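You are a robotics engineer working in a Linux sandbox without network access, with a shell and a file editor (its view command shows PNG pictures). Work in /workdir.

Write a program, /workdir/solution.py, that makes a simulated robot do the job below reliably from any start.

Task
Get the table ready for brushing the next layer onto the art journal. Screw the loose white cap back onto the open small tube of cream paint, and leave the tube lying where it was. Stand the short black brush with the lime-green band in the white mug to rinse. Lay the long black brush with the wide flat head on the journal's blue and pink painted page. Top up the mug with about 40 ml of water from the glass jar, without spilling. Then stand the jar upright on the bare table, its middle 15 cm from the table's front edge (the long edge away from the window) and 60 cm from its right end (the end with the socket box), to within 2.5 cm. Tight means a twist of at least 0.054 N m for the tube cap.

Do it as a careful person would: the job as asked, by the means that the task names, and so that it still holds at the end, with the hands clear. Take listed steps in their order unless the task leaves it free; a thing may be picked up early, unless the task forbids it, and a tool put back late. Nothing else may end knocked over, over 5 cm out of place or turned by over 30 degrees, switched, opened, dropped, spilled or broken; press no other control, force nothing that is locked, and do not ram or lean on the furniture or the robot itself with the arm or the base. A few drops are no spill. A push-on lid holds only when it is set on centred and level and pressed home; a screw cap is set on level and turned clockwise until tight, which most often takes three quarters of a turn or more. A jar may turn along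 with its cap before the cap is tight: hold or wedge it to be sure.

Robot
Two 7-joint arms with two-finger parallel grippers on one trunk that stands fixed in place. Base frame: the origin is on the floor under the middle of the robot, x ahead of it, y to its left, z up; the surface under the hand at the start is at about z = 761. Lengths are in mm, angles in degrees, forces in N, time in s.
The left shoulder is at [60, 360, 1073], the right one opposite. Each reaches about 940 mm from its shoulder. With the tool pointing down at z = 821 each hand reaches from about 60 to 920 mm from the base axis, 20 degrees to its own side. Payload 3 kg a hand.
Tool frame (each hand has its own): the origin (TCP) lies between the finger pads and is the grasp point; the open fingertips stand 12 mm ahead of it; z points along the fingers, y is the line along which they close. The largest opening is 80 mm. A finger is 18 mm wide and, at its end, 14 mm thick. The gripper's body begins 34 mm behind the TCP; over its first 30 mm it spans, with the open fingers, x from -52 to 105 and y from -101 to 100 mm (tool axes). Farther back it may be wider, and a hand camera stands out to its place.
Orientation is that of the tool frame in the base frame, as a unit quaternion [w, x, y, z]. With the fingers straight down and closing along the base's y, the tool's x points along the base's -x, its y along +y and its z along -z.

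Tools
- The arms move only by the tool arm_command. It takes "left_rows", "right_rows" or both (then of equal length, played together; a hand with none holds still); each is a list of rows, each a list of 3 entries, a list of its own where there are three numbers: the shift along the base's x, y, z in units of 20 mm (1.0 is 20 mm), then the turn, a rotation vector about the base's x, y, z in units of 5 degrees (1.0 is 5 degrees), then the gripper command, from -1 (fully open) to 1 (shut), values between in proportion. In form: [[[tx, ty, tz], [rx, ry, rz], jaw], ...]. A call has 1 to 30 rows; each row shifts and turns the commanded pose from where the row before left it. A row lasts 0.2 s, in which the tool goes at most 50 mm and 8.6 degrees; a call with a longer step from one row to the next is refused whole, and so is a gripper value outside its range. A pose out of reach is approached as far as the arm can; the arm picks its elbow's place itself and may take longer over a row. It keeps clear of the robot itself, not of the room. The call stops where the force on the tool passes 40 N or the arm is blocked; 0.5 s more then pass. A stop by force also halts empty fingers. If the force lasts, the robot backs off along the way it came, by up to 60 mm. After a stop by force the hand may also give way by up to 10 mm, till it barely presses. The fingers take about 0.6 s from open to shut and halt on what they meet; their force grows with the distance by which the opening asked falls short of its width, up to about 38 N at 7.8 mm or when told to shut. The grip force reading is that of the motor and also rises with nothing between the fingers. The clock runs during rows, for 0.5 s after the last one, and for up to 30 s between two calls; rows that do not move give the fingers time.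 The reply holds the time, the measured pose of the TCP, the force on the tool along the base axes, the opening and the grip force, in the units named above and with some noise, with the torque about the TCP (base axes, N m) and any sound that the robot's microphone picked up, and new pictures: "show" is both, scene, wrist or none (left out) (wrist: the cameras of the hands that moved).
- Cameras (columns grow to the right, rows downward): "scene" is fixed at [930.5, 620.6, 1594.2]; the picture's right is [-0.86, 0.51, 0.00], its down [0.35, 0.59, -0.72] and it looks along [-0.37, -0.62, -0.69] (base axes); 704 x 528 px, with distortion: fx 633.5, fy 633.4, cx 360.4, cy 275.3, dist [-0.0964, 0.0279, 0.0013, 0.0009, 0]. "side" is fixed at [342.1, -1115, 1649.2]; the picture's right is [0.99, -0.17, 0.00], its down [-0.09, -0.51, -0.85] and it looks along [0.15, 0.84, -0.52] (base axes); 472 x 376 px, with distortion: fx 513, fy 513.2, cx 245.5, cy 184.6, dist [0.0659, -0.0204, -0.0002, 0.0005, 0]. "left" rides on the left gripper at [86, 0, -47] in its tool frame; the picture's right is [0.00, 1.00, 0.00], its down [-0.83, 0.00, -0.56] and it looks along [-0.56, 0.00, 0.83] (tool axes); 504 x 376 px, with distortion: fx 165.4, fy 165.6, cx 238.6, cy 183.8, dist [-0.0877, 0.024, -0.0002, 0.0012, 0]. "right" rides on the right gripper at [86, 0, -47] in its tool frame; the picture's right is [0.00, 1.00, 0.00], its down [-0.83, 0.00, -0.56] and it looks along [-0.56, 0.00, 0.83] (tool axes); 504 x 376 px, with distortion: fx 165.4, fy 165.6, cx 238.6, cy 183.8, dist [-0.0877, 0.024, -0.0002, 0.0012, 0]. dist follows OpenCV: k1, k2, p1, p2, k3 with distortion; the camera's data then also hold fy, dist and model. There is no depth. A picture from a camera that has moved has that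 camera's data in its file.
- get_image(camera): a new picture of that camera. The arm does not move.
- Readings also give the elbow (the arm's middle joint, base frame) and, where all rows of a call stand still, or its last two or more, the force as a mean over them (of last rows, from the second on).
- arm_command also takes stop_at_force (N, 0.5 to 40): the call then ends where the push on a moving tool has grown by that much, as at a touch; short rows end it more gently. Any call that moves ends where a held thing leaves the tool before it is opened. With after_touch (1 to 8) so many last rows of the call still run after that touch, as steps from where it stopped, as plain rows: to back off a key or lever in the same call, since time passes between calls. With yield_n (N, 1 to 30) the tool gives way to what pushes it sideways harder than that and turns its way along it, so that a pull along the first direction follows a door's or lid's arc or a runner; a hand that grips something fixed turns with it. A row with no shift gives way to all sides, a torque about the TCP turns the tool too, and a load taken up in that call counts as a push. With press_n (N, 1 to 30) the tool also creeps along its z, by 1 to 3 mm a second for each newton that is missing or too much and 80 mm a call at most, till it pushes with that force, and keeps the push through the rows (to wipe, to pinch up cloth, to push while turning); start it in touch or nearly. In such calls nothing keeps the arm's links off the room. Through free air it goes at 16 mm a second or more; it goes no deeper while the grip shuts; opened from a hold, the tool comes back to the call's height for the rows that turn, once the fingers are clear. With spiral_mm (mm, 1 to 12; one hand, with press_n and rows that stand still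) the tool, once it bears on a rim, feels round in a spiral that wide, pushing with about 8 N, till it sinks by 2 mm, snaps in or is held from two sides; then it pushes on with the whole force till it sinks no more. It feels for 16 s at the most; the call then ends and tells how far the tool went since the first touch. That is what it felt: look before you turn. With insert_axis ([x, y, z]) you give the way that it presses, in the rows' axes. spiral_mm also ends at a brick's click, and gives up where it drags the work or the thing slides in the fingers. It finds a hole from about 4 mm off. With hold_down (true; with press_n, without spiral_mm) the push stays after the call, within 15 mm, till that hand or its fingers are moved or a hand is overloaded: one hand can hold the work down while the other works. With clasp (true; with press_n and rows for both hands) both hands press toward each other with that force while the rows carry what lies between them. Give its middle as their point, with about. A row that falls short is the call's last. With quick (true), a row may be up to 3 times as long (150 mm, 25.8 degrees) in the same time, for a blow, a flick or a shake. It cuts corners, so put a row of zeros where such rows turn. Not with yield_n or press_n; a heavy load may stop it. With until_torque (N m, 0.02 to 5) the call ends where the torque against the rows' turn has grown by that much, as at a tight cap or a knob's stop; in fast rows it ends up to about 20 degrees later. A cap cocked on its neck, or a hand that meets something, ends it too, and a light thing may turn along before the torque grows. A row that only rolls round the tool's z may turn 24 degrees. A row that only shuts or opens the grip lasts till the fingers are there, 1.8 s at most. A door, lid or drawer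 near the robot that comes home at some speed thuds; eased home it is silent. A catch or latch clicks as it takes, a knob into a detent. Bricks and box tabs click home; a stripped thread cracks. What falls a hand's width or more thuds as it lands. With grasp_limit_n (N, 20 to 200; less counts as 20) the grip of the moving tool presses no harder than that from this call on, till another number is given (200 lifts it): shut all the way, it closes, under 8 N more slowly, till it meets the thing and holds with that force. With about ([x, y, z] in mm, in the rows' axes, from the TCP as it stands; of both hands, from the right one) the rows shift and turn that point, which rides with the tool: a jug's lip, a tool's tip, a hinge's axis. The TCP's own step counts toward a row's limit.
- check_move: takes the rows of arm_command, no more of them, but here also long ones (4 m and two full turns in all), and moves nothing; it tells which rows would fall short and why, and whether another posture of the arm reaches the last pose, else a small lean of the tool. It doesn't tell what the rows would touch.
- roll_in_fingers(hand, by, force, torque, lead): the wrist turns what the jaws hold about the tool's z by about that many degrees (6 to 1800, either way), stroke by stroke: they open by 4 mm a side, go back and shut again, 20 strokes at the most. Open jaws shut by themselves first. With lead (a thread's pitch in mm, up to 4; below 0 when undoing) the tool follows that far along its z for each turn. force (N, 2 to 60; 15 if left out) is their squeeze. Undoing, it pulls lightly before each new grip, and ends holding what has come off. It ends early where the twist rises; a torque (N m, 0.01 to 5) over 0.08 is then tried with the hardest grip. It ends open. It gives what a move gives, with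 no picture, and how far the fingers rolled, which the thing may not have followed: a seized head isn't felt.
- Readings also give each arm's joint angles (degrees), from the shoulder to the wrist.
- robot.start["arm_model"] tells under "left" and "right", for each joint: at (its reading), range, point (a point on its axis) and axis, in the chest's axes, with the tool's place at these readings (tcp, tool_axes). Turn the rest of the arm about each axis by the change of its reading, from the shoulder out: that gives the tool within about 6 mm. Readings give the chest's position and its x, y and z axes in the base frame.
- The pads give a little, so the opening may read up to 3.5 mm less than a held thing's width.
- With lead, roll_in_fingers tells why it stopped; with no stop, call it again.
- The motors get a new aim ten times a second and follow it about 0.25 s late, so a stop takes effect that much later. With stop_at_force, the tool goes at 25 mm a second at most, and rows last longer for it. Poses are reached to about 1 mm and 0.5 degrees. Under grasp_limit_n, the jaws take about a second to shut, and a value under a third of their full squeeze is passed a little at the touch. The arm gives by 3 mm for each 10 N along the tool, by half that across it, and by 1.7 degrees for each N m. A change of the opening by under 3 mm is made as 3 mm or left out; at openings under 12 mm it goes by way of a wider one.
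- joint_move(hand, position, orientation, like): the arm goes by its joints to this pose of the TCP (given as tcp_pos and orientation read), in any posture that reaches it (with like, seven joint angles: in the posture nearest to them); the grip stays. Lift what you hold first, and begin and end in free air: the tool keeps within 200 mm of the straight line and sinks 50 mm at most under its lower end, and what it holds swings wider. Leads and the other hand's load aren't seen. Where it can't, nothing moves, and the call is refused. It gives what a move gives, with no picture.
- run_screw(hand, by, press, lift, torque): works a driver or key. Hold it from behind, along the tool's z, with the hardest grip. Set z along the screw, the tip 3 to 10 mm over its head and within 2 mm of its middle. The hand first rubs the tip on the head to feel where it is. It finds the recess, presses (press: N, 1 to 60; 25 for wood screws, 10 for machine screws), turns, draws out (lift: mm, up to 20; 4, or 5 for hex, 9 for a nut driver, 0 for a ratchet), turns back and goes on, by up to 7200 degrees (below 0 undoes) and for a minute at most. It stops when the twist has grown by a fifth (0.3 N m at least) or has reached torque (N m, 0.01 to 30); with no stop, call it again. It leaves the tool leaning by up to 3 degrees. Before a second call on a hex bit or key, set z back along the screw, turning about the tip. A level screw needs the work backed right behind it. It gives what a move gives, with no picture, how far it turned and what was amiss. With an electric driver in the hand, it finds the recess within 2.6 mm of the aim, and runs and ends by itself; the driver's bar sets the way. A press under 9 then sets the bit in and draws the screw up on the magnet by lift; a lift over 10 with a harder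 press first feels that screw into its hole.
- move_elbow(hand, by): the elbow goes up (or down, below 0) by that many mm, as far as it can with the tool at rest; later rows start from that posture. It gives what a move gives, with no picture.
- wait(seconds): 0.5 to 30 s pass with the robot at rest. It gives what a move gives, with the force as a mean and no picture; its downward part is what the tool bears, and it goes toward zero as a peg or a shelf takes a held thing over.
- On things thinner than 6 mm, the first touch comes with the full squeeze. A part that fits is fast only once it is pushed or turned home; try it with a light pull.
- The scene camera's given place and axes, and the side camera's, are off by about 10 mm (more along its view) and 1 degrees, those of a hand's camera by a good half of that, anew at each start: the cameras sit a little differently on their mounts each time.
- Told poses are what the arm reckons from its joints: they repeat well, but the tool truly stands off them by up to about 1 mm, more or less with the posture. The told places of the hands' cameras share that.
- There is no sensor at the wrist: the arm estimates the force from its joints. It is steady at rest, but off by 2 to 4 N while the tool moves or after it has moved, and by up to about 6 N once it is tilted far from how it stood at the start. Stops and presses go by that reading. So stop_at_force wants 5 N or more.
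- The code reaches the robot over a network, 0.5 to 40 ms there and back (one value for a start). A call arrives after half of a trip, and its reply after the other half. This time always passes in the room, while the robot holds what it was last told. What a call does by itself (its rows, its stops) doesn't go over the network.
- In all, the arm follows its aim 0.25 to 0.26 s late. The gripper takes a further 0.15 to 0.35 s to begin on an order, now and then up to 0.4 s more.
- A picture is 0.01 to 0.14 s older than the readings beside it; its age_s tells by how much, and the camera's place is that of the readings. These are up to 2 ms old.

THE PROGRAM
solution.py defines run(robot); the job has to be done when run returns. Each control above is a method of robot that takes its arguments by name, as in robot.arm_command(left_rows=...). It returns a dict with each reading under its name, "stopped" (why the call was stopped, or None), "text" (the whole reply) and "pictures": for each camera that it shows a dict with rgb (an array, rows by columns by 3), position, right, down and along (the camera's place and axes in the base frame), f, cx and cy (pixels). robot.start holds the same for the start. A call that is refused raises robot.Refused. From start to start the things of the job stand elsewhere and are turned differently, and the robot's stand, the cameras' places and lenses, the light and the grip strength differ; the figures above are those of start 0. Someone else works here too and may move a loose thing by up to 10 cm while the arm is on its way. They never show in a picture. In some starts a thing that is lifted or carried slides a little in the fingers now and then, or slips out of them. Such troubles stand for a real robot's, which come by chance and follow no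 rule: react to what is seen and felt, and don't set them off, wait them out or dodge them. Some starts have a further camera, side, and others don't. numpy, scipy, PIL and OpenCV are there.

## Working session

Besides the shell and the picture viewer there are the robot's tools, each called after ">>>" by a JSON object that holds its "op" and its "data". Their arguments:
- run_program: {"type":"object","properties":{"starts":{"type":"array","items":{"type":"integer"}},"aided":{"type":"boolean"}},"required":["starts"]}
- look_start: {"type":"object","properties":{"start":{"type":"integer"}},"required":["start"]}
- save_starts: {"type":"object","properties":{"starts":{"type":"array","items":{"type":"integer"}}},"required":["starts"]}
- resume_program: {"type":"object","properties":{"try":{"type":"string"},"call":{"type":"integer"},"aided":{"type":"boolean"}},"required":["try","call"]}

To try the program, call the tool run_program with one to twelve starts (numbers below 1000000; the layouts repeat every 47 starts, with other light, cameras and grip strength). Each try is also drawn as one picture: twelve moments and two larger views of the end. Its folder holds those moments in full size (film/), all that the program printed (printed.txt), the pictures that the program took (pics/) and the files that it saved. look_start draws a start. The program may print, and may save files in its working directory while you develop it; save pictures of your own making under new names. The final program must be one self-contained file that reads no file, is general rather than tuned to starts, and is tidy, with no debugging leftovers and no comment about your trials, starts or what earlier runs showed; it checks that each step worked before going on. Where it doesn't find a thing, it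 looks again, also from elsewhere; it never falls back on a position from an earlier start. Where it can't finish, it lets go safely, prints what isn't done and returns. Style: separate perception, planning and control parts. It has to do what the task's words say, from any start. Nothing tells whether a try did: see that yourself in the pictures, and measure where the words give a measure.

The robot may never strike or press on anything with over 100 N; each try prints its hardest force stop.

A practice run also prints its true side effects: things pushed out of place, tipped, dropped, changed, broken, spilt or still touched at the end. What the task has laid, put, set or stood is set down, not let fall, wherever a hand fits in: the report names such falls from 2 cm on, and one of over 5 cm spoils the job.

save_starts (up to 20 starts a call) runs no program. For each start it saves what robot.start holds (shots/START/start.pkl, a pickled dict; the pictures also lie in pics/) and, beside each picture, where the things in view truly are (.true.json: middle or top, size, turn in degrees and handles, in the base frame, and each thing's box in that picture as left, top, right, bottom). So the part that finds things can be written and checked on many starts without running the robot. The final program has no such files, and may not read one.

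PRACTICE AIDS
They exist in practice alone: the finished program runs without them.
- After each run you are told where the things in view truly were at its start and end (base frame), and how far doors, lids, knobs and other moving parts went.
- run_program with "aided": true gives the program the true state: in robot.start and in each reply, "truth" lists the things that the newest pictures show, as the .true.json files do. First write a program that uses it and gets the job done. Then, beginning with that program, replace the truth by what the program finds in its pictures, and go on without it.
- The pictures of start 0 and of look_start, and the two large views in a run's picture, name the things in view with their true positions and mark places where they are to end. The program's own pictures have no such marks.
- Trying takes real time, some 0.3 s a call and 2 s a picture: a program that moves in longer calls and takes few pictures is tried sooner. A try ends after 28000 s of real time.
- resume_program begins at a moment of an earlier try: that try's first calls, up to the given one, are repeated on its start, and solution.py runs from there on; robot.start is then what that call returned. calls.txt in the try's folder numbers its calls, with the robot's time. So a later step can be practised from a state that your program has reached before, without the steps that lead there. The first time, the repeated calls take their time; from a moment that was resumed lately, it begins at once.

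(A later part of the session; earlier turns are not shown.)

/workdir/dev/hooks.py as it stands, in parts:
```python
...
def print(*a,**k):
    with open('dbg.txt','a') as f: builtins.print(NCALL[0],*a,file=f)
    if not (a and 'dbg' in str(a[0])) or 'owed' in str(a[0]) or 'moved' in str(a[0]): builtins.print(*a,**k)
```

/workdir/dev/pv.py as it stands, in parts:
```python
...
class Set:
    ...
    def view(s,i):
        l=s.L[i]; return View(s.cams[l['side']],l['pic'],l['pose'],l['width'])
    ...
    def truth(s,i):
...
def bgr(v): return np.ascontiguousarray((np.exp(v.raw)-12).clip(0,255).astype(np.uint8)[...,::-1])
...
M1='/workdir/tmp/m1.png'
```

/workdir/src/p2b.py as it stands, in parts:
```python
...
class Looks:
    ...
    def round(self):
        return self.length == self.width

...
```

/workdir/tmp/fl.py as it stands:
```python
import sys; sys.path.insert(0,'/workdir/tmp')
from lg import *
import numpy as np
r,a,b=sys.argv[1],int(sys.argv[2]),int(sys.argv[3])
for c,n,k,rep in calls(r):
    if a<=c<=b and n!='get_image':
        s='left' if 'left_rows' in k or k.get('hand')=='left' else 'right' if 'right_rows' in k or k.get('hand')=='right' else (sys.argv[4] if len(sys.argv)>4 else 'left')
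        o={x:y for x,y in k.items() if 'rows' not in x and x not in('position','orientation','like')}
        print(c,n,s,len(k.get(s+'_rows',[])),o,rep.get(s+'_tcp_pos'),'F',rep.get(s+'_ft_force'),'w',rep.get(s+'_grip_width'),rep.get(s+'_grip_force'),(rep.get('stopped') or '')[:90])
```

```bash
cd /workdir; cat > tmp/t63.py <<'E'
import sys; sys.path.insert(0,'/workdir/dev')
from pv import *
S=Set(sys.argv[1]); name=sys.argv[2]; a,b=map(int,sys.argv[3:5])
for i,l in enumerate(S.L):
    if a<=l['call']<=b:
        T=S.truth(i); t=[v for k,v in T.items() if name in k]
        print(l['call'],l['where'][-2:],l.get('side'),l['pose'][:3,3].round(), [np.round(x['centre']) for x in t])
E
python tmp/t63.py 33_30 mug 200 305; python tmp/fl.py 33_30 268 282 | cut -c1-170; grep -n -i "someone\|disturb\|moved" runs/033_start30/*.txt | head
```

```text
202 ['fetch_brush', 'close_in'] right [347.  57. 903.] [array([686.,  20., 810.])]
205 ['fetch_brush', 'close_in'] right [347.  56. 814.] [array([686.,  20., 810.])]
210 ['stand_short_brush', 'fetch_brush'] right [350.  57. 772.] [array([686.,  20., 810.])]
215 ['stand_short_brush', 'close_in'] right [ 626.   51. 1122.] [array([686.,  20., 810.])]
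218 ['stand_short_brush', 'close_in'] right [ 670.   82. 1012.] [array([686.,  20., 810.])]
221 ['persist', 'stand_short_brush'] right [ 668.   80. 1013.] [array([686.,  20., 810.])]
227 ['persist', 'stand_short_brush'] right [696.  33. 923.] [array([686.,  20., 810.])]
230 ['persist', 'stand_short_brush'] right [ 627.   -6. 1023.] [array([686.,  20., 810.])]
236 ['fetch_brush', 'close_in'] left [ 604.  -53. 1091.] [array([686.,  20., 810.])]
239 ['fetch_brush', 'close_in'] left [602. -53. 904.] [array([686.,  20., 810.])]
242 ['fetch_brush', 'close_in'] left [603. -53. 813.] [array([686.,  20., 810.])]
247 ['lay_long_brush', 'fetch_brush'] left [603. -52. 773.] [array([680.,  34., 810.])]
252 ['lay_long_brush', 'close_in'] left [ 649.  313. 1092.] [array([679.,  35., 810.])]
255 ['lay_long_brush', 'close_in'] left [648. 313. 913.] [array([679.,  35., 810.])]
258 ['lay_long_brush', 'close_in'] left [650. 314. 824.] [array([679.,  35., 810.])]
266 ['lay_long_brush', 'lay_brush'] left [649. 313. 903.] [array([679.,  35., 810.])]
275 ['persist', 'lay_long_brush'] left [748. 365. 903.] [array([679.,  35., 810.])]
280 ['water_in_jar', 'close_in'] left [ 703.   82. 1090.] [array([679.,  35., 810.])]
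284 ['water_in_jar', 'close_in'] left [ 689.   54. 1091.] [array([679.,  35., 810.])]
287 ['water_in_jar', 'close_in'] left [758.  20. 996.] [array([679.,  35., 810.])]
290 ['water_in_jar', 'close_in'] left [758.  21. 906.] [array([679.,  35., 810.])]
293 ['pour_and_set_jar', 'water_in_jar'] left [759.  19. 887.] [array([679.,  35., 810.])]
296 ['pour_and_set_jar', 'water_in_jar'] left [758.  19. 881.] [array([679.,  35., 810.])]
299 ['pour_and_set_jar', 'water_in_jar'] left [759.  19. 876.] [array([679.,  35., 810.])]
268 joint_move left 0 {'hand': 'left'} [748.2, 364.3, 1091.1] F [0.1, 0.5, -0.8] w 23.8 0.1 
269 arm_command left 3 {} [748.2, 364.8, 1090.8] F [-0.1, 0.5, -1.1] w 0.0 0.0 
270 arm_command left 10 {} [748.4, 364.4, 813.0] F [-0.4, 0.4, -0.7] w 0.0 0.0 
271 arm_command left 2 {'stop_at_force': 5.0} [748.5, 364.1, 807.4] F [-1.0, -0.2, -0.7] w 0.0 0.0 
272 arm_command left 16 {'stop_at_force': 5.0} [748.1, 364.0, 791.4] F [-0.3, 0.1, 0.3] w 0.0 0.1 stopped in row 15 (left hand): the force on the tool changed by as much 
273 arm_command left 8 {} [748.1, 365.0, 903.0] F [-1.0, 0.3, -2.2] w 0.0 0.1 
274 wait left 0 {'seconds': 0.5} [748.1, 365.1, 902.7] F [-1.0, 0.3, -2.1] w 0.0 0.1 
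276 arm_command left 7 {} [748.1, 364.6, 1090.8] F [-0.8, 0.3, -0.2] w 0.0 0.1 
277 joint_move left 0 {'hand': 'left'} [703.0, 82.4, 1090.5] F [0.1, 0.6, -0.5] w 0.0 0.1 
278 arm_command left 3 {} [702.9, 82.2, 1090.6] F [0.0, 0.6, -0.4] w 79.5 0.1 
279 wait left 0 {'seconds': 0.5} [702.9, 82.2, 1090.5] F [0.0, 0.5, -0.5] w 79.5 0.0 
281 joint_move left 0 {'hand': 'left'} [689.3, 54.4, 1091.3] F [-0.4, 1.0, -1.7] w 79.5 0.1 
282 arm_command left 3 {} [689.4, 54.4, 1091.2] F [-0.4, 0.7, -1.9] w 79.5 0.0 
runs/033_start30/dbg.txt:28:280   dbg moved mug Spot(x=704.3, y=18.8, yaw=-180.0) Spot(x=697.0, y=37.599999999999994, yaw=-180.0) 0.3 0.69
runs/033_start30/printed.txt:4:  dbg moved mug Spot(x=704.3, y=18.8, yaw=-180.0) Spot(x=697.0, y=37.599999999999994, yaw=-180.0) 0.3 0.69
```

```bash
cd /workdir; python tmp/fl.py 33_30 238 250 | cut -c1-200; python - <<'E'
import sys; sys.path.insert(0,'/workdir/dev')
from pv import *
S=Set('33_30')
for i,l in enumerate(S.L):
    if l['call'] in (242,247,252):
        T=S.truth(i); print(l['call'],[ (k,v) for k,v in T.items() if 'mug' in k]); print(l['pose'].round(2))
ims=[bgr(S.view(i)) for i,l in enumerate(S.L) if l['call'] in (242,247)]
cv2.imwrite(M1,np.hstack(ims)); print(M1)
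E
ls runs/033_start30; cat runs/033_start30/report.txt 2>/dev/null | head -40
```

```text
238 wait left 0 {'seconds': 0.5} [602.5, -53.1, 904.0] F [-0.5, 1.2, -0.2] w 30.6 0.1 
240 arm_command left 5 {} [603.0, -53.2, 813.3] F [-0.5, 1.3, -0.2] w 30.6 0.1 
241 wait left 0 {'seconds': 0.5} [602.9, -53.1, 813.4] F [-0.5, 1.4, -0.2] w 30.6 0.0 
243 arm_command left 3 {} [602.5, -53.0, 789.7] F [-0.9, 1.1, -0.1] w 30.6 0.1 
244 arm_command left 16 {'stop_at_force': 5.0} [602.6, -52.0, 772.9] F [-1.5, 2.0, 0.7] w 30.6 0.3 stopped in row 16 (left hand): the force on the tool changed by as much as was asked; the 
245 arm_command left 3 {'grasp_limit_n': 20} [602.9, -51.6, 772.9] F [-0.8, 1.0, -0.7] w 7.8 31.5 
246 wait left 0 {'seconds': 0.5} [602.9, -51.6, 772.9] F [-0.8, 1.0, -0.7] w 7.8 32.3 
248 arm_command left 6 {} [602.8, -51.9, 812.6] F [0.8, 0.6, -1.2] w 7.8 32.4 
249 arm_command left 11 {} [602.3, -51.4, 1091.3] F [-1.6, 1.6, -2.0] w 7.8 32.0 
250 joint_move left 0 {'hand': 'left'} [648.9, 313.5, 1091.7] F [-1.0, 1.2, -0.6] w 7.8 32.1 
242 [('rinsing mug', {'name': 'rinsing mug', 'centre': [686.0, 20.0, 810.0], 'size': [86.0, 119.0, 97.0], 'yaw': 90.0, 'tilt': 0, 'foot_top_z': [761.0, 858.0]})]
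[[ -0.93  -0.36  -0.01 602.9 ]
 [ -0.36   0.93  -0.01 -53.1 ]
 [  0.01  -0.    -1.   813.4 ]
 [  0.     0.     0.     1.  ]]
247 [('rinsing mug', {'name': 'rinsing mug', 'centre': [680.0, 34.0, 810.0], 'size': [86.0, 119.0, 97.0], 'yaw': 93.0, 'tilt': 0, 'foot_top_z': [761.0, 858.0]})]
[[ -0.94  -0.35   0.   602.9 ]
 [ -0.35   0.94  -0.   -51.6 ]
 [ -0.    -0.    -1.   772.9 ]
 [  0.     0.     0.     1.  ]]
252 [('rinsing mug', {'name': 'rinsing mug', 'centre': [679.0, 35.0, 810.0], 'size': [86.0, 119.0, 97.0], 'yaw': 94.0, 'tilt': 0, 'foot_top_z': [761.0, 858.0]})]
[[  -0.88   -0.48    0.    649.  ]
 [  -0.48    0.88    0.    313.1 ]
 [  -0.      0.     -1.   1091.6 ]
 [   0.      0.      0.      1.  ]]
/workdir/tmp/m1.png
calls.txt
dbg.txt
film
film.png
log.pkl
looks.pkl
pics
printed.txt
solution.py
```

View /workdir/tmp/m1.png

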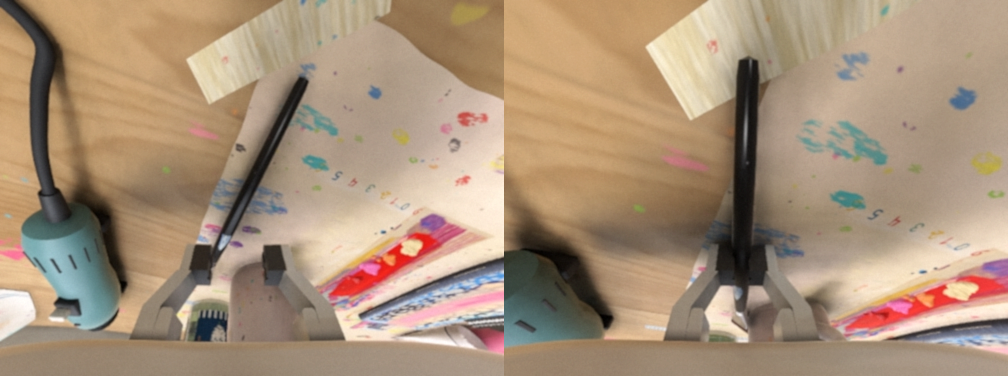

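```bash
cd /workdir; sed -n 1,260p src/p3_planning.py
```

```text
# ======================================================================================
# Planning
# ======================================================================================

TRAVEL_HEIGHT = 330.0
FINGER_TIP, FINGER_HALF_WIDTH, FINGER_THICKNESS = 12.0, 9.0, 14.0
CAP_GRIP_HEIGHT, TUBE_GRIP_HEIGHT, TUBE_GRIP_AHEAD = 13.5, 14.5, 18.0
NECK_IN_HAND = np.array([TUBE_GRIP_AHEAD - TUBE_LENGTH / 2, 0.0, 1.2])
CAPPING_YAW = 100.0
CAPPING_AXES = tool_axes(CAPPING_YAW)
LEANING_TILT, LEANING = 20.0, {"back": 40.0, "least": 70.0}
POURING_TILTS = {"brim": 38.0, "flowing": 62.0, "peak": 84.0}
ELBOW_SWING = np.array([-0.7, 0, 1, 0, -0.8, 0, 0])
PEERING_HEIGHT = 55.0
WEIR_RATE, WEIR_HOLDS_BACK = 0.00206, 7.5
JAR_GRIP_HEIGHT, JAR_NECK_GRIP_HEIGHT, JAR_LIFTS = 84.0, 124.5, (34.0, 115.0)


def box_points(low, high, spacing):
    axes = [np.linspace(a, b, int(np.ceil((b - a) / spacing)) + 1) for a, b in zip(low, high)]
    points = np.stack(combinations(*axes), -1)
    return points[((points == low) | (points == high)).any(1)]


HAND_BODY = np.vstack([box_points([-24, -102, -100], [24, 102, -34], 24),
                       box_points([-52, -22, -85], [-26, 22, -34], 26),
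                       box_points([62, -24, -95], [106, 24, -34], 24)]
                      + [ring(52, z, 12) for z in (-110, -140, -170)])
ARM_BALL = np.vstack([ring(62, 0, 12), ring(44, -44, 8), [[0, 0, -62]]])
JAR_SHELL = np.vstack([ring(JAR_RADIUS, z, 16) for z in (0, 24, 48, 72, 96)]
                      + [ring(JAR_NECK, z, 16) for z in (112, JAR_HEIGHT)])


def finger_points(opening):
    inner = opening / 2
    one = np.vstack([box_points([-FINGER_HALF_WIDTH, inner, -8], [FINGER_HALF_WIDTH, inner + FINGER_THICKNESS, FINGER_TIP], 10),
                     box_points([-10, inner, -34], [10, inner + 26, -20], 20)])
    return np.vstack([one, one * [1, -1, 1]])


POURING_HAND = np.vstack([HAND_BODY, finger_points(2 * JAR_RADIUS)])


class Arm:
    """Kinematics of one arm, for many postures at once."""

    def __init__(self, model, chest, side):
        self.side = side
        self.rest = np.radians(model["at"])
        self.low, self.high = np.radians(model["range"]).T
        self.points = carried(chest, np.array(model["point"]))
        self.axes = unit(model["axis"]) @ chest[:3, :3].T
        self.tool = chest @ pose(model["tcp"], Rotation.from_matrix(np.transpose(model["tool_axes"])).as_matrix())
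        self.cross = np.array([np.cross(np.eye(3), axis) for axis in self.axes])
        self.shoulder = self.points[0]

    def forward(self, q):
        """The tool's pose and each joint's point and axis."""
        axes, origin = np.tile(np.eye(3), (len(q), 1, 1)), np.zeros((len(q), 3))
        joints, spins = [], []
        for angle, point, axis, cross in zip((q - self.rest).T[..., None, None], self.points, self.axes, self.cross):
            joints.append(axes @ point + origin)
            spins.append(axes @ axis)
            axes = axes @ (np.eye(3) + np.sin(angle) * cross + (1 - np.cos(angle)) * (cross @ cross))
            origin = joints[-1] - axes @ point
        return pose(origin, axes) @ self.tool, np.stack(joints, 1), np.stack(spins, 1)

    def approach(self, q, goal, rounds):
        """Least joint motion towards the goal, as the robot makes it; joint limits are not applied."""
        lever = 200.0
        for remaining in range(rounds, -1, -1):
            tool, joints, spins = self.forward(q)
            shift, spin = difference(tool, goal)
            error = np.hstack([shift, lever * np.radians(spin)])
            if not remaining:
                return q, np.linalg.norm(error, axis=1), joints
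            rates = np.concatenate([np.cross(spins, tool[:, None, :3, 3] - joints), lever * spins], 2)
            damping = np.eye(6) * (25 + 0.02 * (error ** 2).sum(1))[:, None, None]
            step = (rates @ np.linalg.solve(np.swapaxes(rates, 1, 2) @ rates + damping, error[..., None]))[..., 0]
            q = q + step * np.minimum(1, 0.4 / np.abs(step).max(1).clip(1e-9))[:, None]

    def postures(self, goals, swivels=0.0, twists=0.0):
        """One posture for each goal, found from an elbow swung sideways by the swivel and a twisted forearm."""
        q = np.tile([0.0, 40, 0, 95, 0, 50, 0], (len(goals), 1))
        q[:, 0], q[:, 4] = yaw_of(goals[:, :3, 3] - self.shoulder), twists
        q = np.radians(q + np.multiply.outer(swivels, ELBOW_SWING))
        facing = np.swapaxes(self.forward(q)[0][:, :3, :3], 1, 2) @ goals[:, :3, :3]
        q[:, 6] = np.arctan2(facing[:, 1, 0] - facing[:, 0, 1], facing[:, 0, 0] + facing[:, 1, 1])
        q, error, _ = self.approach(q, goals, 22)
        middle = (self.low + self.high) / 2
        return middle + np.radians(wrap(np.degrees(q - middle))), error

    def strain(self, q, joints):
        """Cost of nearing a joint limit, full stretch, full fold or the trunk; infinite beyond them."""
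        room, elbow = np.degrees(np.minimum(q - self.low, self.high - q)), np.degrees(q[:, 3])
        room[:, 3] = np.minimum(elbow - 30, room[:, 3] - 6)
        inward = (200 - joints[:, 3, 1] * np.sign(self.shoulder[1])).clip(0)
        cost = ((1 - room / 15).clip(0) ** 2).sum(1) * 4 + ((elbow - 143).clip(0) / 10) ** 2 + (inward / 100) ** 2
        return np.where(room.min(1) < 2, np.inf, cost)

    def reaches(self, goals):
        """Whether upper arm and forearm are long enough for these tool poses."""
        elbow, wrist = self.points[3], self.points[5]
        x, y, z = carried(np.linalg.inv(self.tool), wrist[None])[0]
        shoulder = np.einsum("...i,...ij->...j", self.shoulder - goals[..., :3, 3], goals[..., :3, :3])
        needed = np.hypot(np.hypot(shoulder[..., 0], shoulder[..., 1]) - np.hypot(x, y), shoulder[..., 2] - z)
        return needed < np.linalg.norm(elbow - self.shoulder) + np.linalg.norm(wrist - elbow) - 1.5


class Relief:
    """Heights of all that stands on the table, grown sideways and upwards by ever wider margins."""
    GRID = Grid(160, 1120, -720, 720, 2.0)
    MARGINS = ((4.0, 2.0), (8.0, 5.0), (16.0, 10.0))
    CLUTTER_DOUBT = 8.0

    def __init__(self, scene, without=()):
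        self.xy = self.GRID.points(0)[..., :2]
        self.height = np.zeros(self.GRID.shape, np.float32)
        for name, spot in scene.things.items():
            if name not in without:
                self.add_thing(name, spot)
        if scene.standing_brush is not None and "short brush" not in without:
            foot, top = scene.standing_brush - UP * TABLE
            self.add_rod((foot + top) / 2 + UP * 6, top + UP * 6, 8)
        clutter = 0 * self.height if scene.clutter is None else scene.clutter[CLUTTER_GRID.cells(self.xy)]
        certain = np.maximum(self.height, clutter - self.CLUTTER_DOUBT)
        self.height = np.maximum(self.height, clutter)
        self.grown = [self.grow(certain, 0, 0)] + [self.grow(self.height, *margin) for margin in self.MARGINS]

    def add_thing(self, name, spot):
        if name == "page":
            self.lift(on_page(spot, self.xy, -3), PAGE_HEIGHT)
        elif name == "mug":
            self.add_rod(spot.point(MUG_HEIGHT), spot.point(MUG_HEIGHT), MUG_RADIUS)
            self.add_rod(spot.point(MUG_HEIGHT - 8), spot.point(MUG_HEIGHT - 14, MUG_HANDLE - 8), 9)
        elif name == "jar":
            self.add_rod(spot.point(JAR_HEIGHT), spot.point(JAR_HEIGHT), JAR_RADIUS)
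        elif name == "cap":
            self.add_rod(spot.point(CAP_HEIGHT), spot.point(CAP_HEIGHT), CAP_RADIUS)
        elif name == "tube":
            self.add_rod(spot.point(15, 20 - TUBE_LENGTH / 2), spot.point(38, TUBE_LENGTH / 2 - 15), 22)
        else:
            half, radius = BRUSH_LENGTH[name] / 2, BRUSH_RADIUS[name]
            self.add_rod(spot.point(2 * radius + 1, -half), spot.point(2 * radius + 1, half), radius + 1)

    def add_rod(self, a, b, radius):
        span, offset = (b - a)[:2], self.xy - a[:2]
        share = (offset @ span / max(span @ span, 1e-9)).clip(0, 1)
        self.lift(np.linalg.norm(offset - share[..., None] * span, axis=-1) <= radius, a[2] + share * (b[2] - a[2]))

    def lift(self, where, height):
        self.height = np.maximum(self.height, np.where(where, height, 0)).astype(np.float32)

    def grow(self, height, sideways, upwards):
        size = 2 * int(sideways / self.GRID.step) + 1
        grown = cv2.dilate(height, cv2.getStructuringElement(cv2.MORPH_ELLIPSE, (size, size)))
        return np.where(grown > 0, grown + upwards + TABLE, -np.inf)

    def risk(self, points, costs, floor):
        """For each set of points, the cost of the narrowest margin that it enters."""
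        cells, z = self.GRID.cells(points), points[..., 2]
        risk = np.where((z < TABLE + floor).any(-1), np.inf, 0.0)
        for grown, cost in zip(self.grown, costs):
            risk = np.maximum(risk, np.where((z < grown[cells]).any(-1), cost, 0.0))
        return risk

    def hand_risk(self, poses, opening):
        return (self.risk(carried(poses, HAND_BODY), (np.inf, 8, 3, 0.8), 9)
                + self.risk(carried(poses, finger_points(opening)), (np.inf, 1.5, 0.5, 0), 0))

    def load_risk(self, poses, load):
        return self.risk(carried(poses, load), (np.inf, 1, 0.3, 0), -3)

    def arm_risk(self, joints):
        elbow, wrist, flange = joints[:, 3], joints[:, 4], joints[:, 6]
        balls = np.stack([flange, wrist] + [wrist + (elbow - wrist) * share for share in (0.2, 0.4, 0.7, 1.0)], 1)
        return self.risk((balls[:, :, None] + ARM_BALL).reshape(len(joints), -1, 3), (np.inf, np.inf, np.inf, 2), 10)

    def is_free(self, points):
        return np.isinf(self.grown[-1][self.GRID.cells(points)]).all(-1)


@dataclass
class Options:
    """Many routes of one shape for one arm: named tool poses in order, and what each route costs."""
    arm: Arm
    poses: dict
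    cost: np.ndarray
    opening: float
    tightest: str
    load: np.ndarray = None
    loaded: tuple = ()
    notes: dict = field(default_factory=dict)
    twists: tuple = (0.0,)
    drifts: tuple = ()

    def subset(self, chosen):
        return replace(self, poses=entries(self.poses, chosen), cost=self.cost[chosen], notes=entries(self.notes, chosen),
                       load=None if self.load is None else self.load[chosen])

    def risk(self, relief, poses, names):
        risk = relief.hand_risk(poses, self.opening)
        return risk + relief.load_risk(poses, self.load) if set(names) <= set(self.loaded) else risk

    def screened(self, relief):
        """The routes whose named poses are near enough and clear, cheapest first."""
        options = self.subset(np.all([self.arm.reaches(p) for p in self.poses.values()], 0) & np.isfinite(self.cost))
        risk = np.zeros(len(options.cost))
        for name in sorted(self.poses, key=lambda name: name != self.tightest):
            risk = np.maximum(risk, options.risk(relief, options.poses[name], [name]))
            options, risk = options.subset(np.isfinite(risk)), risk[np.isfinite(risk)]
        return options.subset(np.argsort(options.cost + risk, kind="stable"))

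    def traced(self, relief, q, names):
        """Follows the named poses from the postures q; gives the postures at each and the worst cost on the way."""
        postures, worst = {names[0]: q}, np.zeros(len(q))
        for a, b in zip(names, names[1:]):
            shift, spin = difference(self.poses[a], self.poses[b])
            steps = int(max(np.linalg.norm(shift, axis=1).max() / 30, np.linalg.norm(spin, axis=1).max() / 10)) + 1
            for share in np.arange(1, steps + 1) / steps:
                goals = between(self.poses[a], self.poses[b], share)
                q, error, joints = self.arm.approach(q, goals, 4)
                cost = self.arm.strain(q, joints) + relief.arm_risk(joints) + self.risk(relief, goals, [a, b])
                worst = np.maximum(worst, np.where(error > 2, np.inf, cost))
            postures[b] = q
        return postures, worst

    def cost_if_drifting(self, relief, q):
        """The worst cost, up to a bound, should the elbow stand swung aside by the drifts from the postures q."""
        names, worst = list(self.poses), np.zeros(len(q))
        for drift in self.drifts:
            swung = self.arm.approach(q + np.radians(drift * ELBOW_SWING), self.poses[names[0]], 4)[0]
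            worst = np.maximum(worst, self.traced(relief, swung, names)[1])
        return worst.clip(None, 5)


@dataclass
class Route:
    """One chosen route, with the arm's posture at each named pose."""
    side: str
    poses: dict
    postures: dict
    cost: float
    opening: float
    notes: dict


def entries(table, index):
    return {name: column[index] for name, column in table.items()}


def feasible_routes(options, relief, posture=None, batches=4, size=60):
    """Traces the most promising options. With a posture the routes begin in it, else in the best of several."""
    options, routes = options.screened(relief), []
    names = list(options.poses)
    pivot = 0 if posture is not None else names.index(options.tightest)
    if posture is None and len(options.cost):
        options = options.subset(np.arange(min(len(options.cost), 1500)))
        options = options.subset(options.arm.postures(options.poses[options.tightest], np.zeros(len(options.cost)))[1] < 12)
    for first in range(0, min(len(options.cost), batches * size), size):
```

```bash
cd /workdir; grep -n "^def \|^class " src/p3_planning.py; sed -n '/^def brush_grip/,/^def plan_standing/p' src/p3_planning.py
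```

```text
19:def box_points(low, high, spacing):
34:def finger_points(opening):
44:class Arm:
110:class Relief:
184:class Options:
238:class Route:
248:def entries(table, index):
252:def feasible_routes(options, relief, posture=None, batches=4, size=60):
287:def eased_steps(path, shift, spin):
298:def parking_pose(arm):
303:def overhead(arm, poses, height):
314:def descent(arm, final, approach):
320:def cheapest(route_lists):
324:def with_sequel(routes, kind_of, sequel):
339:def posture_kind(route, stage):
343:def waiting_pose(scene):
348:def neck_viewpoints(neck):
354:def plan_cap_grip(arm, scene):
364:def tube_grip(scene, tube):
368:def tube_transfer(level, other, round_about):
379:def tube_options(arm, poses, cost, held):
386:def plan_tube_grip(arm, scene):
398:def plan_tube_return(arm, scene, start, posture, held, home):
407:def plan_tube_laying(arm, scene, held, home):
414:def plan_tube_shift(arms, scene, home):
427:def brush_grip(scene, name, shape):
450:def brush_opening(skew):
454:def brush_grip_options(arm, scene, name, from_tip, cost_of, skew):
464:def rod_points(ends):
468:def brush_hull(name, held):
473:def plan_laying(arm, scene, name, held, middles, yaws, cost):
489:def plan_laying_aside(arm, scene, name, held):
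498:def plan_laying_on_page(arm, scene, held):
506:def plan_head_touch(arms, scene):
519:def leaning_brush(scene, azimuth, lean):
526:def standing_options(arm, scene, held, azimuth_costs):
546:def plan_standing(arm, scene, held, azimuth_costs, relief=None):
551:def plan_brush_grip(arms, scene, name, from_tip, cost_of, sequel, skews=(0.0,)):
560:def plan_short_brush_grip(arms, scene, azimuth_costs):
567:def plan_any_brush_grip(arms, scene, name):
573:def plan_long_brush_grip(arms, scene):
578:def jar_grips(yaw, pitch):
584:def tipped_jar(scene, direction, tilt, in_jar, aside, back=14.0, least=20.0):
599:def pouring_options(arm, scene):
624:def with_jar_setting(arms, scene, routes, last):
630:def pouring_routes(arms, scene, relief, **search):
634:def plan_pouring(arms, scene):
638:def plan_look_into_jar(arms, scene):
650:def fetching_routes(arms, scene, relief):
662:def plan_jar_fetching(arms, scene):
666:def leaning_costs(scene, routes, count):
680:def rate_leaning_sides(arms, scene, count=12):
690:def backed_off(grips):
694:def plan_jar_setting(arm, scene, start, posture, in_jar, goal):
711:def jar_volume(tilt, surface):
719:def brimful(tilt):
724:def brim_tilt(volume):
728:def poured(volume, tilts):
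737:def tilt_shortfall(volume, tilts, amount):
743:def pouring_tilts(volume, amount):
def brush_grip(scene, name, shape):
    """Pinches of a lying brush, one for each row of shape: distance from the tip, pitch, roll, cant and skew.

    Also gives where the brush's tip and end then are in the tool frame, and the way to a close journal edge.
    """
    brush, length, radius = scene.things[name], BRUSH_LENGTH[name], BRUSH_RADIUS[name]
    reach, pitch, roll, cant, skew = shape.T
    page = scene.things["page"]
    floor = TABLE + PAGE_HEIGHT * on_page(page, brush.point(0.0))
    opening = brush_opening(np.abs(skew).max())
    axes = turn(brush.along, cant) @ tool_axes(brush.yaw, pitch, roll)
    lowest = (finger_points(opening) @ np.swapaxes(axes, 1, 2))[..., 2].min(1)
    upward = turn(brush.along, cant) @ UP
    position = brush.point(floor + radius, length / 2 - reach) + upward * ((0.8 - radius - lowest) / upward[:, 2])[:, None]
    held = carried(np.linalg.inv(pose(position, axes)), brush.point(floor + radius, [length / 2, -length / 2]))
    outward = heading(brush.yaw + 90) * np.sign((page.point(0.0) - position) @ heading(brush.yaw + 90))[:, None]
    along, gaps = combinations([-FINGER_HALF_WIDTH, FINGER_HALF_WIDTH], np.arange(0, 30, 0.25))
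    blocked = on_page(page, position[:, None] + along[:, None] * brush.along + gaps[:, None] * outward[:, None], 1.0)
    slack = np.where(blocked & (floor == TABLE), gaps, np.inf).min(1) - FINGER_THICKNESS - radius
    squeeze = (opening / 2 - radius - 0.45 * slack).clip(0, opening / 2 - radius + 0.5)
    return pose(position - outward * squeeze[:, None], turn(UP, skew) @ axes), held, outward * (squeeze > 2)[:, None]


def brush_opening(skew):
    return 22.0 + 0.4 * abs(skew)


def brush_grip_options(arm, scene, name, from_tip, cost_of, skew):
    shape = np.stack(combinations(from_tip, [0.0, -12, 12, -22, 22, -30, 30, -37, 37, -44, 44], [0.0, 180],
                                  np.array([0.0, -1.3, 1.3]) * BRUSH_RADIUS[name], [skew]), -1)
    grips, held, _ = brush_grip(scene, name, shape)
    riding_up = (np.abs(shape[:, 1]) > 15) * ((np.abs(shape[:, 1]) + abs(skew) - 60).clip(0) / 15) ** 2
    cost = cost_of(shape[:, 0]) + (shape[:, 1] / 25) ** 2 + np.abs(shape[:, 3]) / 4 + (skew / 20) ** 2 + riding_up
    return Options(arm, descent(arm, grips, shifted(grips, UP * 40)), cost, brush_opening(skew), "final",
                   notes={"held": held, "shape": shape})


def rod_points(ends):
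    return ends[..., :1, :] + np.linspace(0, 1, 24)[:, None] * (ends[..., 1:, :] - ends[..., :1, :])


def brush_hull(name, held):
    """Points round a held brush, in the tool frame."""
    return (rod_points(held)[:, None] + points_at(0, [-2.6, 2.6], [-1.6, 1.6]) * BRUSH_RADIUS[name]).reshape(-1, 3)


def plan_laying(arm, scene, name, held, middles, yaws, cost):
    """Lays a held brush level with its middle at one of the given points."""
    along = unit(held[0] - held[1])
    across = unit(np.array([0.0, 1, 0]) - along * along[1])
    normal = np.cross(along, across)
    sign = -np.sign(normal[2])
    axes = turn(UP, yaws) @ np.stack([along, across * sign, normal * sign])
    finals = pose(middles + UP * BRUSH_RADIUS[name] - axes @ held.mean(0), axes)
    lowest = carried(finals, finger_points(10))[..., 2].min(1)
    finals = shifted(finals, UP * (middles[:, 2] + 0.8 - lowest).clip(0)[:, None])
    options = Options(arm, descent(arm, finals, shifted(finals, UP * 40)), cost, 24, "final",
                      np.tile(rod_points(held), (len(cost), 1, 1)), ("entry", "above", "near", "final"),
                      {"middle": middles, "yaw": yaws})
    return cheapest([feasible_routes(options, Relief(scene, [name]))])


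def plan_laying_aside(arm, scene, name, held):
    """Lays a brush on the bare table near the robot, where it is easy to take again."""
    yaw, x, y = combinations([0.0, 30, -30, 60, -60, 90, -90], [40.0, 0], [0.0, 60, -60, -120])
    middles = scene.jar_goal.point(TABLE) + np.stack([x, y, 0 * x], -1)
    footprints = middles[:, None] + np.linspace(-125, 125, 14)[:, None] * heading(yaw)[:, None]
    cost = np.where(Relief(scene, [name]).is_free(footprints), np.abs(yaw) / 90 + np.abs(y) / 100, np.inf)
    return plan_laying(arm, scene, name, held, middles, yaw, cost)


def plan_laying_on_page(arm, scene, held):
    page = scene.things["page"]
    slant, flip, aside = combinations([27.0, -27, 15, -15, 0], [0.0, 180], [0.0, -15, 15])
    middles = page.point(TABLE + PAGE_HEIGHT) + aside[:, None] * heading(page.yaw + 90)
    cost = (27 - np.abs(slant)) / 20 + np.abs(aside) / 10
    return plan_laying(arm, scene, "long brush", held, middles, page.yaw + slant + flip, cost)


def plan_head_touch(arms, scene):
    """Lowers the shut fingers onto the ferrule of the laid long brush, which settles its head flat."""
    brush, relief = scene.things["long brush"], Relief(scene, ["long brush"])
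    swerve, pitch, roll = combinations(np.arange(0.0, 360, 45), [0.0, 10, 20, 32], [0.0, 180])
    axes = tool_axes(brush.yaw + swerve, pitch, roll)
    tips = np.array([[x, 0, FINGER_TIP] for x in (-FINGER_HALF_WIDTH, FINGER_HALF_WIDTH)]) @ np.swapaxes(axes, 1, 2)
    contact = np.where(pitch[:, None] > 0, tips[np.arange(len(tips)), tips[..., 2].argmin(1)], tips.mean(1))
    finals = pose(brush.point(TABLE + PAGE_HEIGHT + 4, BRUSH_LENGTH["long brush"] / 2 - 25) - contact, axes)
    cost = pitch / 15 * (1 + 2 * (swerve % 180 > 0))
    return cheapest(feasible_routes(Options(arm, descent(arm, finals, shifted(finals, UP * 26)), cost, 0, "final"), relief)
                    for arm in arms.values())


def leaning_brush(scene, azimuth, lean):
    """The tip and the end of the short brush in the mug, with its tip near the wall that it leans away from."""
    foot = scene.things["mug"].point(TABLE + MUG_FLOOR + 3) - heading(azimuth) * (MUG_BORE - 13)
    axis = heading(azimuth) * np.sin(np.radians(lean))[..., None] + UP * np.cos(np.radians(lean))[..., None]
    return np.stack([foot, foot + axis * BRUSH_LENGTH["short brush"]], -2)


def standing_options(arm, scene, held, azimuth_costs):
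    """Ways to stand the held short brush in the mug; azimuth_costs rates the sides that it may lean to."""
    index, lean, spin = combinations(np.arange(len(azimuth_costs)), [31.0, 24, 17, 11], np.arange(0.0, 360, 15))
    azimuth = index * 360.0 / len(azimuth_costs)
    ends = leaning_brush(scene, azimuth, lean)
    down, along = unit(ends[:, 0] - ends[:, 1]), unit(held[0] - held[1])
    across = unit(np.array([0.0, 1, 0]) - along * along[1])
    level = np.einsum("nij,nj->ni", turn(down, spin), heading(azimuth + 90))
    axes = np.stack([down, level, np.cross(down, level)], -1) @ np.stack([along, across, np.cross(along, across)])
    finals = pose(ends[:, 0] - axes @ held[0], axes)
    centred = scene.things["mug"].point(TABLE + MUG_HEIGHT + 20) - ends[:, 0]
    near, clear = shifted(finals, centred), shifted(finals, -32 * axes[..., 2])
    inward = axes[..., 1] * np.sign(((arm.shoulder - ends[:, 1]) * axes[..., 1]).sum(1, keepdims=True))
    poses = {"entry": overhead(arm, near, TABLE + TRAVEL_HEIGHT + 30), "near": near, "final": finals,
             "clear": clear, "away": shifted(clear, UP * 90), "aside": shifted(clear, UP * 100 + inward * [80, 80, 0])}
    cost = azimuth_costs[index] + (31 - lean) / 10 + np.where(axes[:, 2, 2] > -0.1, np.inf, 1.5 * (1 + axes[:, 2, 2]))
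    return Options(arm, poses, cost, 30, "final", np.tile(rod_points(held), (len(cost), 1, 1)), ("entry", "near"),
                   {"ends": ends, "azimuth": azimuth, "lean": lean})


def plan_standing(arm, scene, held, azimuth_costs, relief=None):
```

```bash
cd /workdir; sed -n 546,578p src/p3_planning.py; sed -n 252,342p src/p3_planning.py; grep -h "dbg \(long\|short\) brush" runs/03[0-3]_*/dbg.txt | awk '{print $3,$4,$(NF-4)}' | sort | uniq -c
```

```text
def plan_standing(arm, scene, held, azimuth_costs, relief=None):
    relief = relief or Relief(scene, ["short brush"])
    return cheapest([feasible_routes(standing_options(arm, scene, held, azimuth_costs), relief)])


def plan_brush_grip(arms, scene, name, from_tip, cost_of, sequel, skews=(0.0,)):
    """The cheapest pinch of a brush, given a planner for what is then done with it."""
    relief = Relief(scene, [name])
    routes = [route for arm in arms.values() for skew in skews
              for route in feasible_routes(brush_grip_options(arm, scene, name, from_tip, cost_of, skew), relief, size=250)]
    return with_sequel(routes, lambda route: (route.side, *route.notes["shape"]),
                       lambda route: sequel(arms[route.side], route.notes["held"]))


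def plan_short_brush_grip(arms, scene, azimuth_costs):
    """Takes the short brush near the end of its handle, so that it can be stood in the mug."""
    relief = Relief(scene, ["short brush"])
    return plan_brush_grip(arms, scene, "short brush", [152.0, 140, 162], lambda reach: abs(reach - 152) / 15,
                           lambda arm, held: plan_standing(arm, scene, held, azimuth_costs, relief))


def plan_any_brush_grip(arms, scene, name):
    """Takes an awkwardly placed brush wherever the fingers fit, to lay it aside."""
    return plan_brush_grip(arms, scene, name, [90.0, 70, 50, 30, 110, 130, 150], lambda reach: ((reach - 90) / 40) ** 2,
                           lambda arm, held: plan_laying_aside(arm, scene, name, held), (0, 20, -20, 35, -35, 48, -48, 60, -60))


def plan_long_brush_grip(arms, scene):
    return plan_brush_grip(arms, scene, "long brush", [110.0, 85, 135, 60, 160, 185], lambda reach: ((reach - 110) / 35) ** 2,
                           lambda arm, held: plan_laying_on_page(arm, scene, held), (0, 20, -20, 35, -35))


def jar_grips(yaw, pitch):
def feasible_routes(options, relief, posture=None, batches=4, size=60):
    """Traces the most promising options. With a posture the routes begin in it, else in the best of several."""
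    options, routes = options.screened(relief), []
    names = list(options.poses)
    pivot = 0 if posture is not None else names.index(options.tightest)
    if posture is None and len(options.cost):
        options = options.subset(np.arange(min(len(options.cost), 1500)))
        options = options.subset(options.arm.postures(options.poses[options.tightest], np.zeros(len(options.cost)))[1] < 12)
    for first in range(0, min(len(options.cost), batches * size), size):
        if routes and min(route.cost for route in routes) < options.cost[first] + 1:
            break
        index = np.arange(first, min(first + size, len(options.cost)))
        if posture is None:
            index, swivels, twists = combinations(index, [-70.0, -35.0, 0.0, 35.0, 70.0], options.twists)
            q, error = options.arm.postures(options.poses[options.tightest][index], swivels, twists)
            usable = (error < 0.5) & np.isfinite(options.arm.strain(q, options.arm.forward(q)[1]))
            index, q = index[usable], q[usable]
        else:
            q = np.tile(posture, (len(index), 1))
        if not len(index):
            continue
        batch = options.subset(index)
        earlier, cost_before = batch.traced(relief, q, names[pivot::-1])
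        later, cost_after = batch.traced(relief, q, names[pivot:])
        cost = np.maximum(cost_before, cost_after)
        usable = np.isfinite(cost)
        if usable.any():
            cost[usable] = np.maximum(cost[usable], batch.subset(usable).cost_if_drifting(relief, earlier[names[0]][usable]))
        cost += batch.cost
        routes += [Route(options.arm.side, entries(batch.poses, i), entries(earlier | later, i), cost[i], options.opening,
                         entries(batch.notes, i))
                   for i in np.flatnonzero(usable)]
    return sorted(routes, key=lambda route: route.cost)


def eased_steps(path, shift, spin):
    """Poses along straight lines through the path, at most this far apart, with a gentle start and end."""
    poses = []
    for a, b in zip(path, path[1:]):
        length = max(np.linalg.norm(part) / most for part, most in zip(difference(a, b), (shift, spin)))
        pace = np.ones(int(length) + 1 + 2 * (length > 2))
        pace[[0, -1]] = 0.5
        poses += [between(a, b, share) for share in np.cumsum(pace) / pace.sum()]
    return poses


def parking_pose(arm):
    outward = np.sign(arm.shoulder[1])
    return pose(arm.shoulder * [1, 1, 0] + [290, 170 * outward, TABLE + TRAVEL_HEIGHT + 20], tool_axes(20 * outward))


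def overhead(arm, poses, height):
    """Easy poses at the given height, from which the hand can come down to these poses."""
    offset = poses[..., :3, 3] - arm.shoulder
    distance = np.linalg.norm(offset[..., :2], axis=-1, keepdims=True)
    position = arm.shoulder + offset * distance.clip(330, 700) / distance
    position[..., 2] = height
    fingers = poses[..., :3, 2]
    lean = np.degrees(np.arccos((-fingers[..., 2]).clip(-1, 1)))
    return pose(position, turn(unit(np.cross(UP, fingers)), 0.4 * lean) @ poses[..., :3, :3])


def descent(arm, final, approach):
    """The poses by which a hand comes from travel height to a final pose."""
    above = shifted(approach, UP * 90)
    return {"entry": overhead(arm, above, TABLE + TRAVEL_HEIGHT), "above": above, "near": approach, "final": final}


def cheapest(route_lists):
    return min(itertools.chain(*route_lists), key=lambda route: route.cost, default=None)


def with_sequel(routes, kind_of, sequel):
    """The route that is cheapest together with the one that the sequel, a planner, finds to follow it."""
    best, tried = None, set()
    for route in sorted(routes, key=lambda route: route.cost):
        if kind_of(route) in tried:
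            continue
        if len(tried) > (12 if best else 40) or best and route.cost + 1 > best.cost:
            break
        tried.add(kind_of(route))
        following = sequel(route)
        if following and (best is None or route.cost + following.cost < best.cost):
            best = replace(route, cost=route.cost + following.cost)
    return best


def posture_kind(route, stage):
    return route.side, *np.degrees(route.postures[stage]) // 20


      1 long brush -20.]
     40 long brush 0.]
      3 long brush 20.]
     61 short brush 0.]
      2 short brush 20.]
      2 short brush ]
```

```bash
cd /workdir; cat dev/pv.py; cat dev/hooks.py; grep -H "dbg \(long\|short\) brush" runs/03[0-3]_*/dbg.txt | grep -v " 0.\] w" | cut -c1-140; grep -l "plan_long_brush_grip" tmp/*.py dev/*.py; grep -n "^class Scene" -A22 src/p2a.py src/p1_geometry.py src/p2b.py src/p2c.py
```

```text
import sys,pickle,os,time,glob,warnings
os.environ['OMP_NUM_THREADS']='1'; os.environ['OPENBLAS_NUM_THREADS']='1'
sys.path.insert(0,'/workdir/tmp')
from lg import looks,calls,rundir,index,sheet
from mont import mont
__name__='pv'; sys.modules.setdefault('pv',sys.modules.get('pv'))
for f in ['p1_geometry.py']+sorted(os.path.basename(x) for x in glob.glob('/workdir/src/p2?.py')):
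    exec(compile(open('/workdir/src/'+f).read(),f,'exec'))
exec(compile(open('/workdir/src/p3_planning.py').read(),'p3','exec')); exec(open('/workdir/dev/truthscene.py').read())
np.set_printoptions(linewidth=220,suppress=True,precision=2)
RUNS=['15_5','17_11','17_16','17_30','23_47','23_49','23_54','23_56','23_60','23_66']
class Set:
    def __init__(s,run,fresh=False):
        s.run=run; s.L=looks(run); s.cams={'left':Camera(),'right':Camera()}
        f=f'/workdir/tmp/cal_{run}.pkl'
        if os.path.exists(f) and not fresh:
            d=pickle.load(open(f,'rb')); s.table=d['table']
            for k in s.cams: s.cams[k].mount,s.cams[k].cast=d[k]
        else:
            V=[s.view(i) for i in range(11)]; calibrate(V); balance_colours(V); s.table=761
            pickle.dump({'table':s.table}|{k:(c.mount,c.cast) for k,c in s.cams.items()},open(f,'wb'))
        s.log=calls(run)
    def view(s,i):
        l=s.L[i]; return View(s.cams[l['side']],l['pic'],l['pose'],l['width'])
    def survey(s): return [s.view(i) for i in range(11)]
    def truth(s,i):
        T={}
        for c,n,k,r in s.log:
            if c>s.L[i]['call']: break
            for t in r.get('truth') or []:
                n=t['name']
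                if n=='tube cap' and not(33<max(t['size'])<40 and min(t['size'])>17 and sorted(t['size'])[1]>33): continue
                T[n]=t
        return T
    def spots(s,i=10): return spots_from_truth(list(s.truth(i).values()))
    def where(s,*names): return [i for i,l in enumerate(s.L) if all(n in l['where'] for n in names)]
def show(x): return np.ascontiguousarray(np.nan_to_num(np.exp(x[...,:3])-12).clip(0,255).astype(np.uint8)[...,::-1])
def bgr(v): return np.ascontiguousarray((np.exp(v.raw)-12).clip(0,255).astype(np.uint8)[...,::-1])
def top(x): return np.ascontiguousarray(x[::-1,::-1])
def heat(x,lo,hi): return cv2.applyColorMap((np.nan_to_num((x-lo)/(hi-lo)).clip(0,1)*255).astype(np.uint8),cv2.COLORMAP_TURBO)
def crop(v,points,size=200,margin=1.25,draw=()):
    uv=v.project(np.asarray(points,float).reshape(-1,3)); uv=uv[np.isfinite(uv[:,0])]
    if not len(uv): return np.zeros((size,size,3),np.uint8)
    c=(uv.max(0)+uv.min(0))/2; h=min(260,max(8,np.ptp(uv,axis=0).max()/2*margin)); k=size/2/h
    M=np.array([[k,0,size/2-k*c[0]],[0,k,size/2-k*c[1]]]); im=cv2.warpAffine(bgr(v),M,(size,size),flags=cv2.INTER_CUBIC)
    for pts,col in draw:
        for p in v.project(np.asarray(pts,float).reshape(-1,3)):
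            if np.isfinite(p[0]) and abs(p).max()<2000: cv2.circle(im,tuple(np.rint((M@[*p,1])).astype(int).tolist()),1,col,-1)
    return im
M1='/workdir/tmp/m1.png'


# ---- development hooks
import pickle,sys,time,traceback
TRUTH={}; SHOTS=[]; JOB=[]; NCALL=[0]; LOG=[]
WATCH=('small cream paint tube','lime-banded brush','wide flat brush','rinsing mug','water jar','art journal','cap')
class Spy:
    def __init__(s,robot):
        s.r=robot; s.start=robot.start; s.Refused=robot.Refused; s.note(robot.start)
    def note(s,r):
        for t in r.get('truth') or []:
            n=t['name']
            if n=='tube cap': n='cap' if 33<max(t['size'])<40 and min(t['size'])>17 and sorted(t['size'])[1]>33 else 'othercap'
            o=TRUTH.get(n)
            if o and n in WATCH and JOB and np.linalg.norm(np.subtract(o['centre'],t['centre']))>12:
                d=[np.round(h.pose[:3,3]-o['centre']) for h in JOB[0].hands.values()]
                if all(np.linalg.norm(x)>30 or h.jaw<1 for x,h in zip(d,JOB[0].hands.values())) and all(h.jaw<1 for h in JOB[0].hands.values()): print('  MOVED',n,o['centre'],o['yaw'],'->',t['centre'],t['yaw'],'call',NCALL[0],'hands',*d)
            TRUTH[n]=t
    def __getattr__(s,n):
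        f=getattr(s.r,n)
        def g(**k):
            NCALL[0]+=1; r=f(**k); s.note(r)
            LOG.append((NCALL[0],n,k,{a:b for a,b in r.items() if a not in('pictures',)}))
            for l in r['text'].split('\n'):
                if any(w in l for w in('sound','hear','thud','click','crack')): print('  SOUND',NCALL[0],l[:150])
            if r.get('stopped') and 'stop_at_force' not in k: print('  STOP',NCALL[0],n,r['stopped'])
            if n=='get_image':
                fr=sys._getframe(); names=[]
                while fr: names.append(fr.f_code.co_name); fr=fr.f_back
                names=[x for x in names if x not in('g','picture','look','<listcomp>','<lambda>')]
                h=JOB[0].hands.get(k['camera'])
                SHOTS.append(dict(call=NCALL[0],side=k['camera'],pic=r['pictures'][k['camera']],truth=r.get('truth'),where=names[:names.index('run')][::-1] if 'run' in names else names,
                    poses={a:b.pose for a,b in JOB[0].hands.items()},pose=h.pose if h else None,width=h.width if h else None,t=JOB[0].hands['left'].readings['t'],things=dict((a,(b.x,b.y,b.yaw)) for a,b in JOB[0].scene.things.items())))
            return r
        return g
_init=Job.__init__
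def _i(self,robot): _init(self,robot); JOB.append(self)
Job.__init__=_i
_run=run
def run(robot):
    t0=time.process_time()
    try: _run(Spy(robot))
    except Exception: traceback.print_exc(limit=-3,file=sys.stdout)
    finally:
        pickle.dump(SHOTS,open('looks.pkl','wb')); pickle.dump(LOG,open('log.pkl','wb')); print('cpu',round(time.process_time()-t0))
import builtins
def print(*a,**k):
    with open('dbg.txt','a') as f: builtins.print(NCALL[0],*a,file=f)
    if not (a and 'dbg' in str(a[0])) or 'owed' in str(a[0]) or 'moved' in str(a[0]): builtins.print(*a,**k)
runs/031_start16/dbg.txt:201   dbg short brush left [ 90.   -37.     0.     4.55 -48.  ] w 6.5 rise -1.4
runs/032_start11/dbg.txt:122   dbg short brush right [ 90.   -12.     0.     4.55  20.  ] w 8.8 rise 0.1
runs/032_start18/dbg.txt:152   dbg long brush right [85.  0.  0.  0. 20.] w 10.7 rise 0.0
runs/032_start20/dbg.txt:120   dbg short brush right [ 30. -12.   0.   0.  20.] w 9.8 rise -0.2
runs/032_start24/dbg.txt:237   dbg long brush right [ 60. -12. 180.   0.  20.] w 10.8 rise -0.1
runs/032_start25/dbg.txt:155   dbg long brush right [135.  22. 180.   0. -20.] w 7.7 rise -0.1
runs/033_start30/dbg.txt:179   dbg short brush left [ 30. -30.   0.   0.  20.] w 9.6 rise 0.1
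runs/033_start30/dbg.txt:245   dbg long brush left [135.   0.   0.   0.  20.] w 7.8 rise 0.0
tmp/plantest.py
src/p1_geometry.py:67:class Scene:
src/p1_geometry.py-68-    """All that is known of the table."""
src/p1_geometry.py-69-    things: dict = field(default_factory=dict)
src/p1_geometry.py-70-    clutter: np.ndarray = None
src/p1_geometry.py-71-    capped: bool = False
src/p1_geometry.py-72-    standing_brush: np.ndarray = None
src/p1_geometry.py-73-    jar_goal: Spot = None
src/p1_geometry.py-74-
src/p1_geometry.py-75-
src/p1_geometry.py-76-def unit(v):
src/p1_geometry.py-77-    v = np.asarray(v, float)
src/p1_geometry.py-78-    return v / np.maximum(np.linalg.norm(v, axis=-1, keepdims=True), 1e-9)
src/p1_geometry.py-79-
src/p1_geometry.py-80-
src/p1_geometry.py-81-def wrap(degrees):
src/p1_geometry.py-82-    return (degrees + 180.0) % 360.0 - 180.0
src/p1_geometry.py-83-
src/p1_geometry.py-84-
src/p1_geometry.py-85-def heading(yaw):
src/p1_geometry.py-86-    a = np.radians(yaw)
src/p1_geometry.py-87-    return np.stack([np.cos(a), np.sin(a), np.zeros_like(a)], -1)
src/p1_geometry.py-88-
src/p1_geometry.py-89-
```

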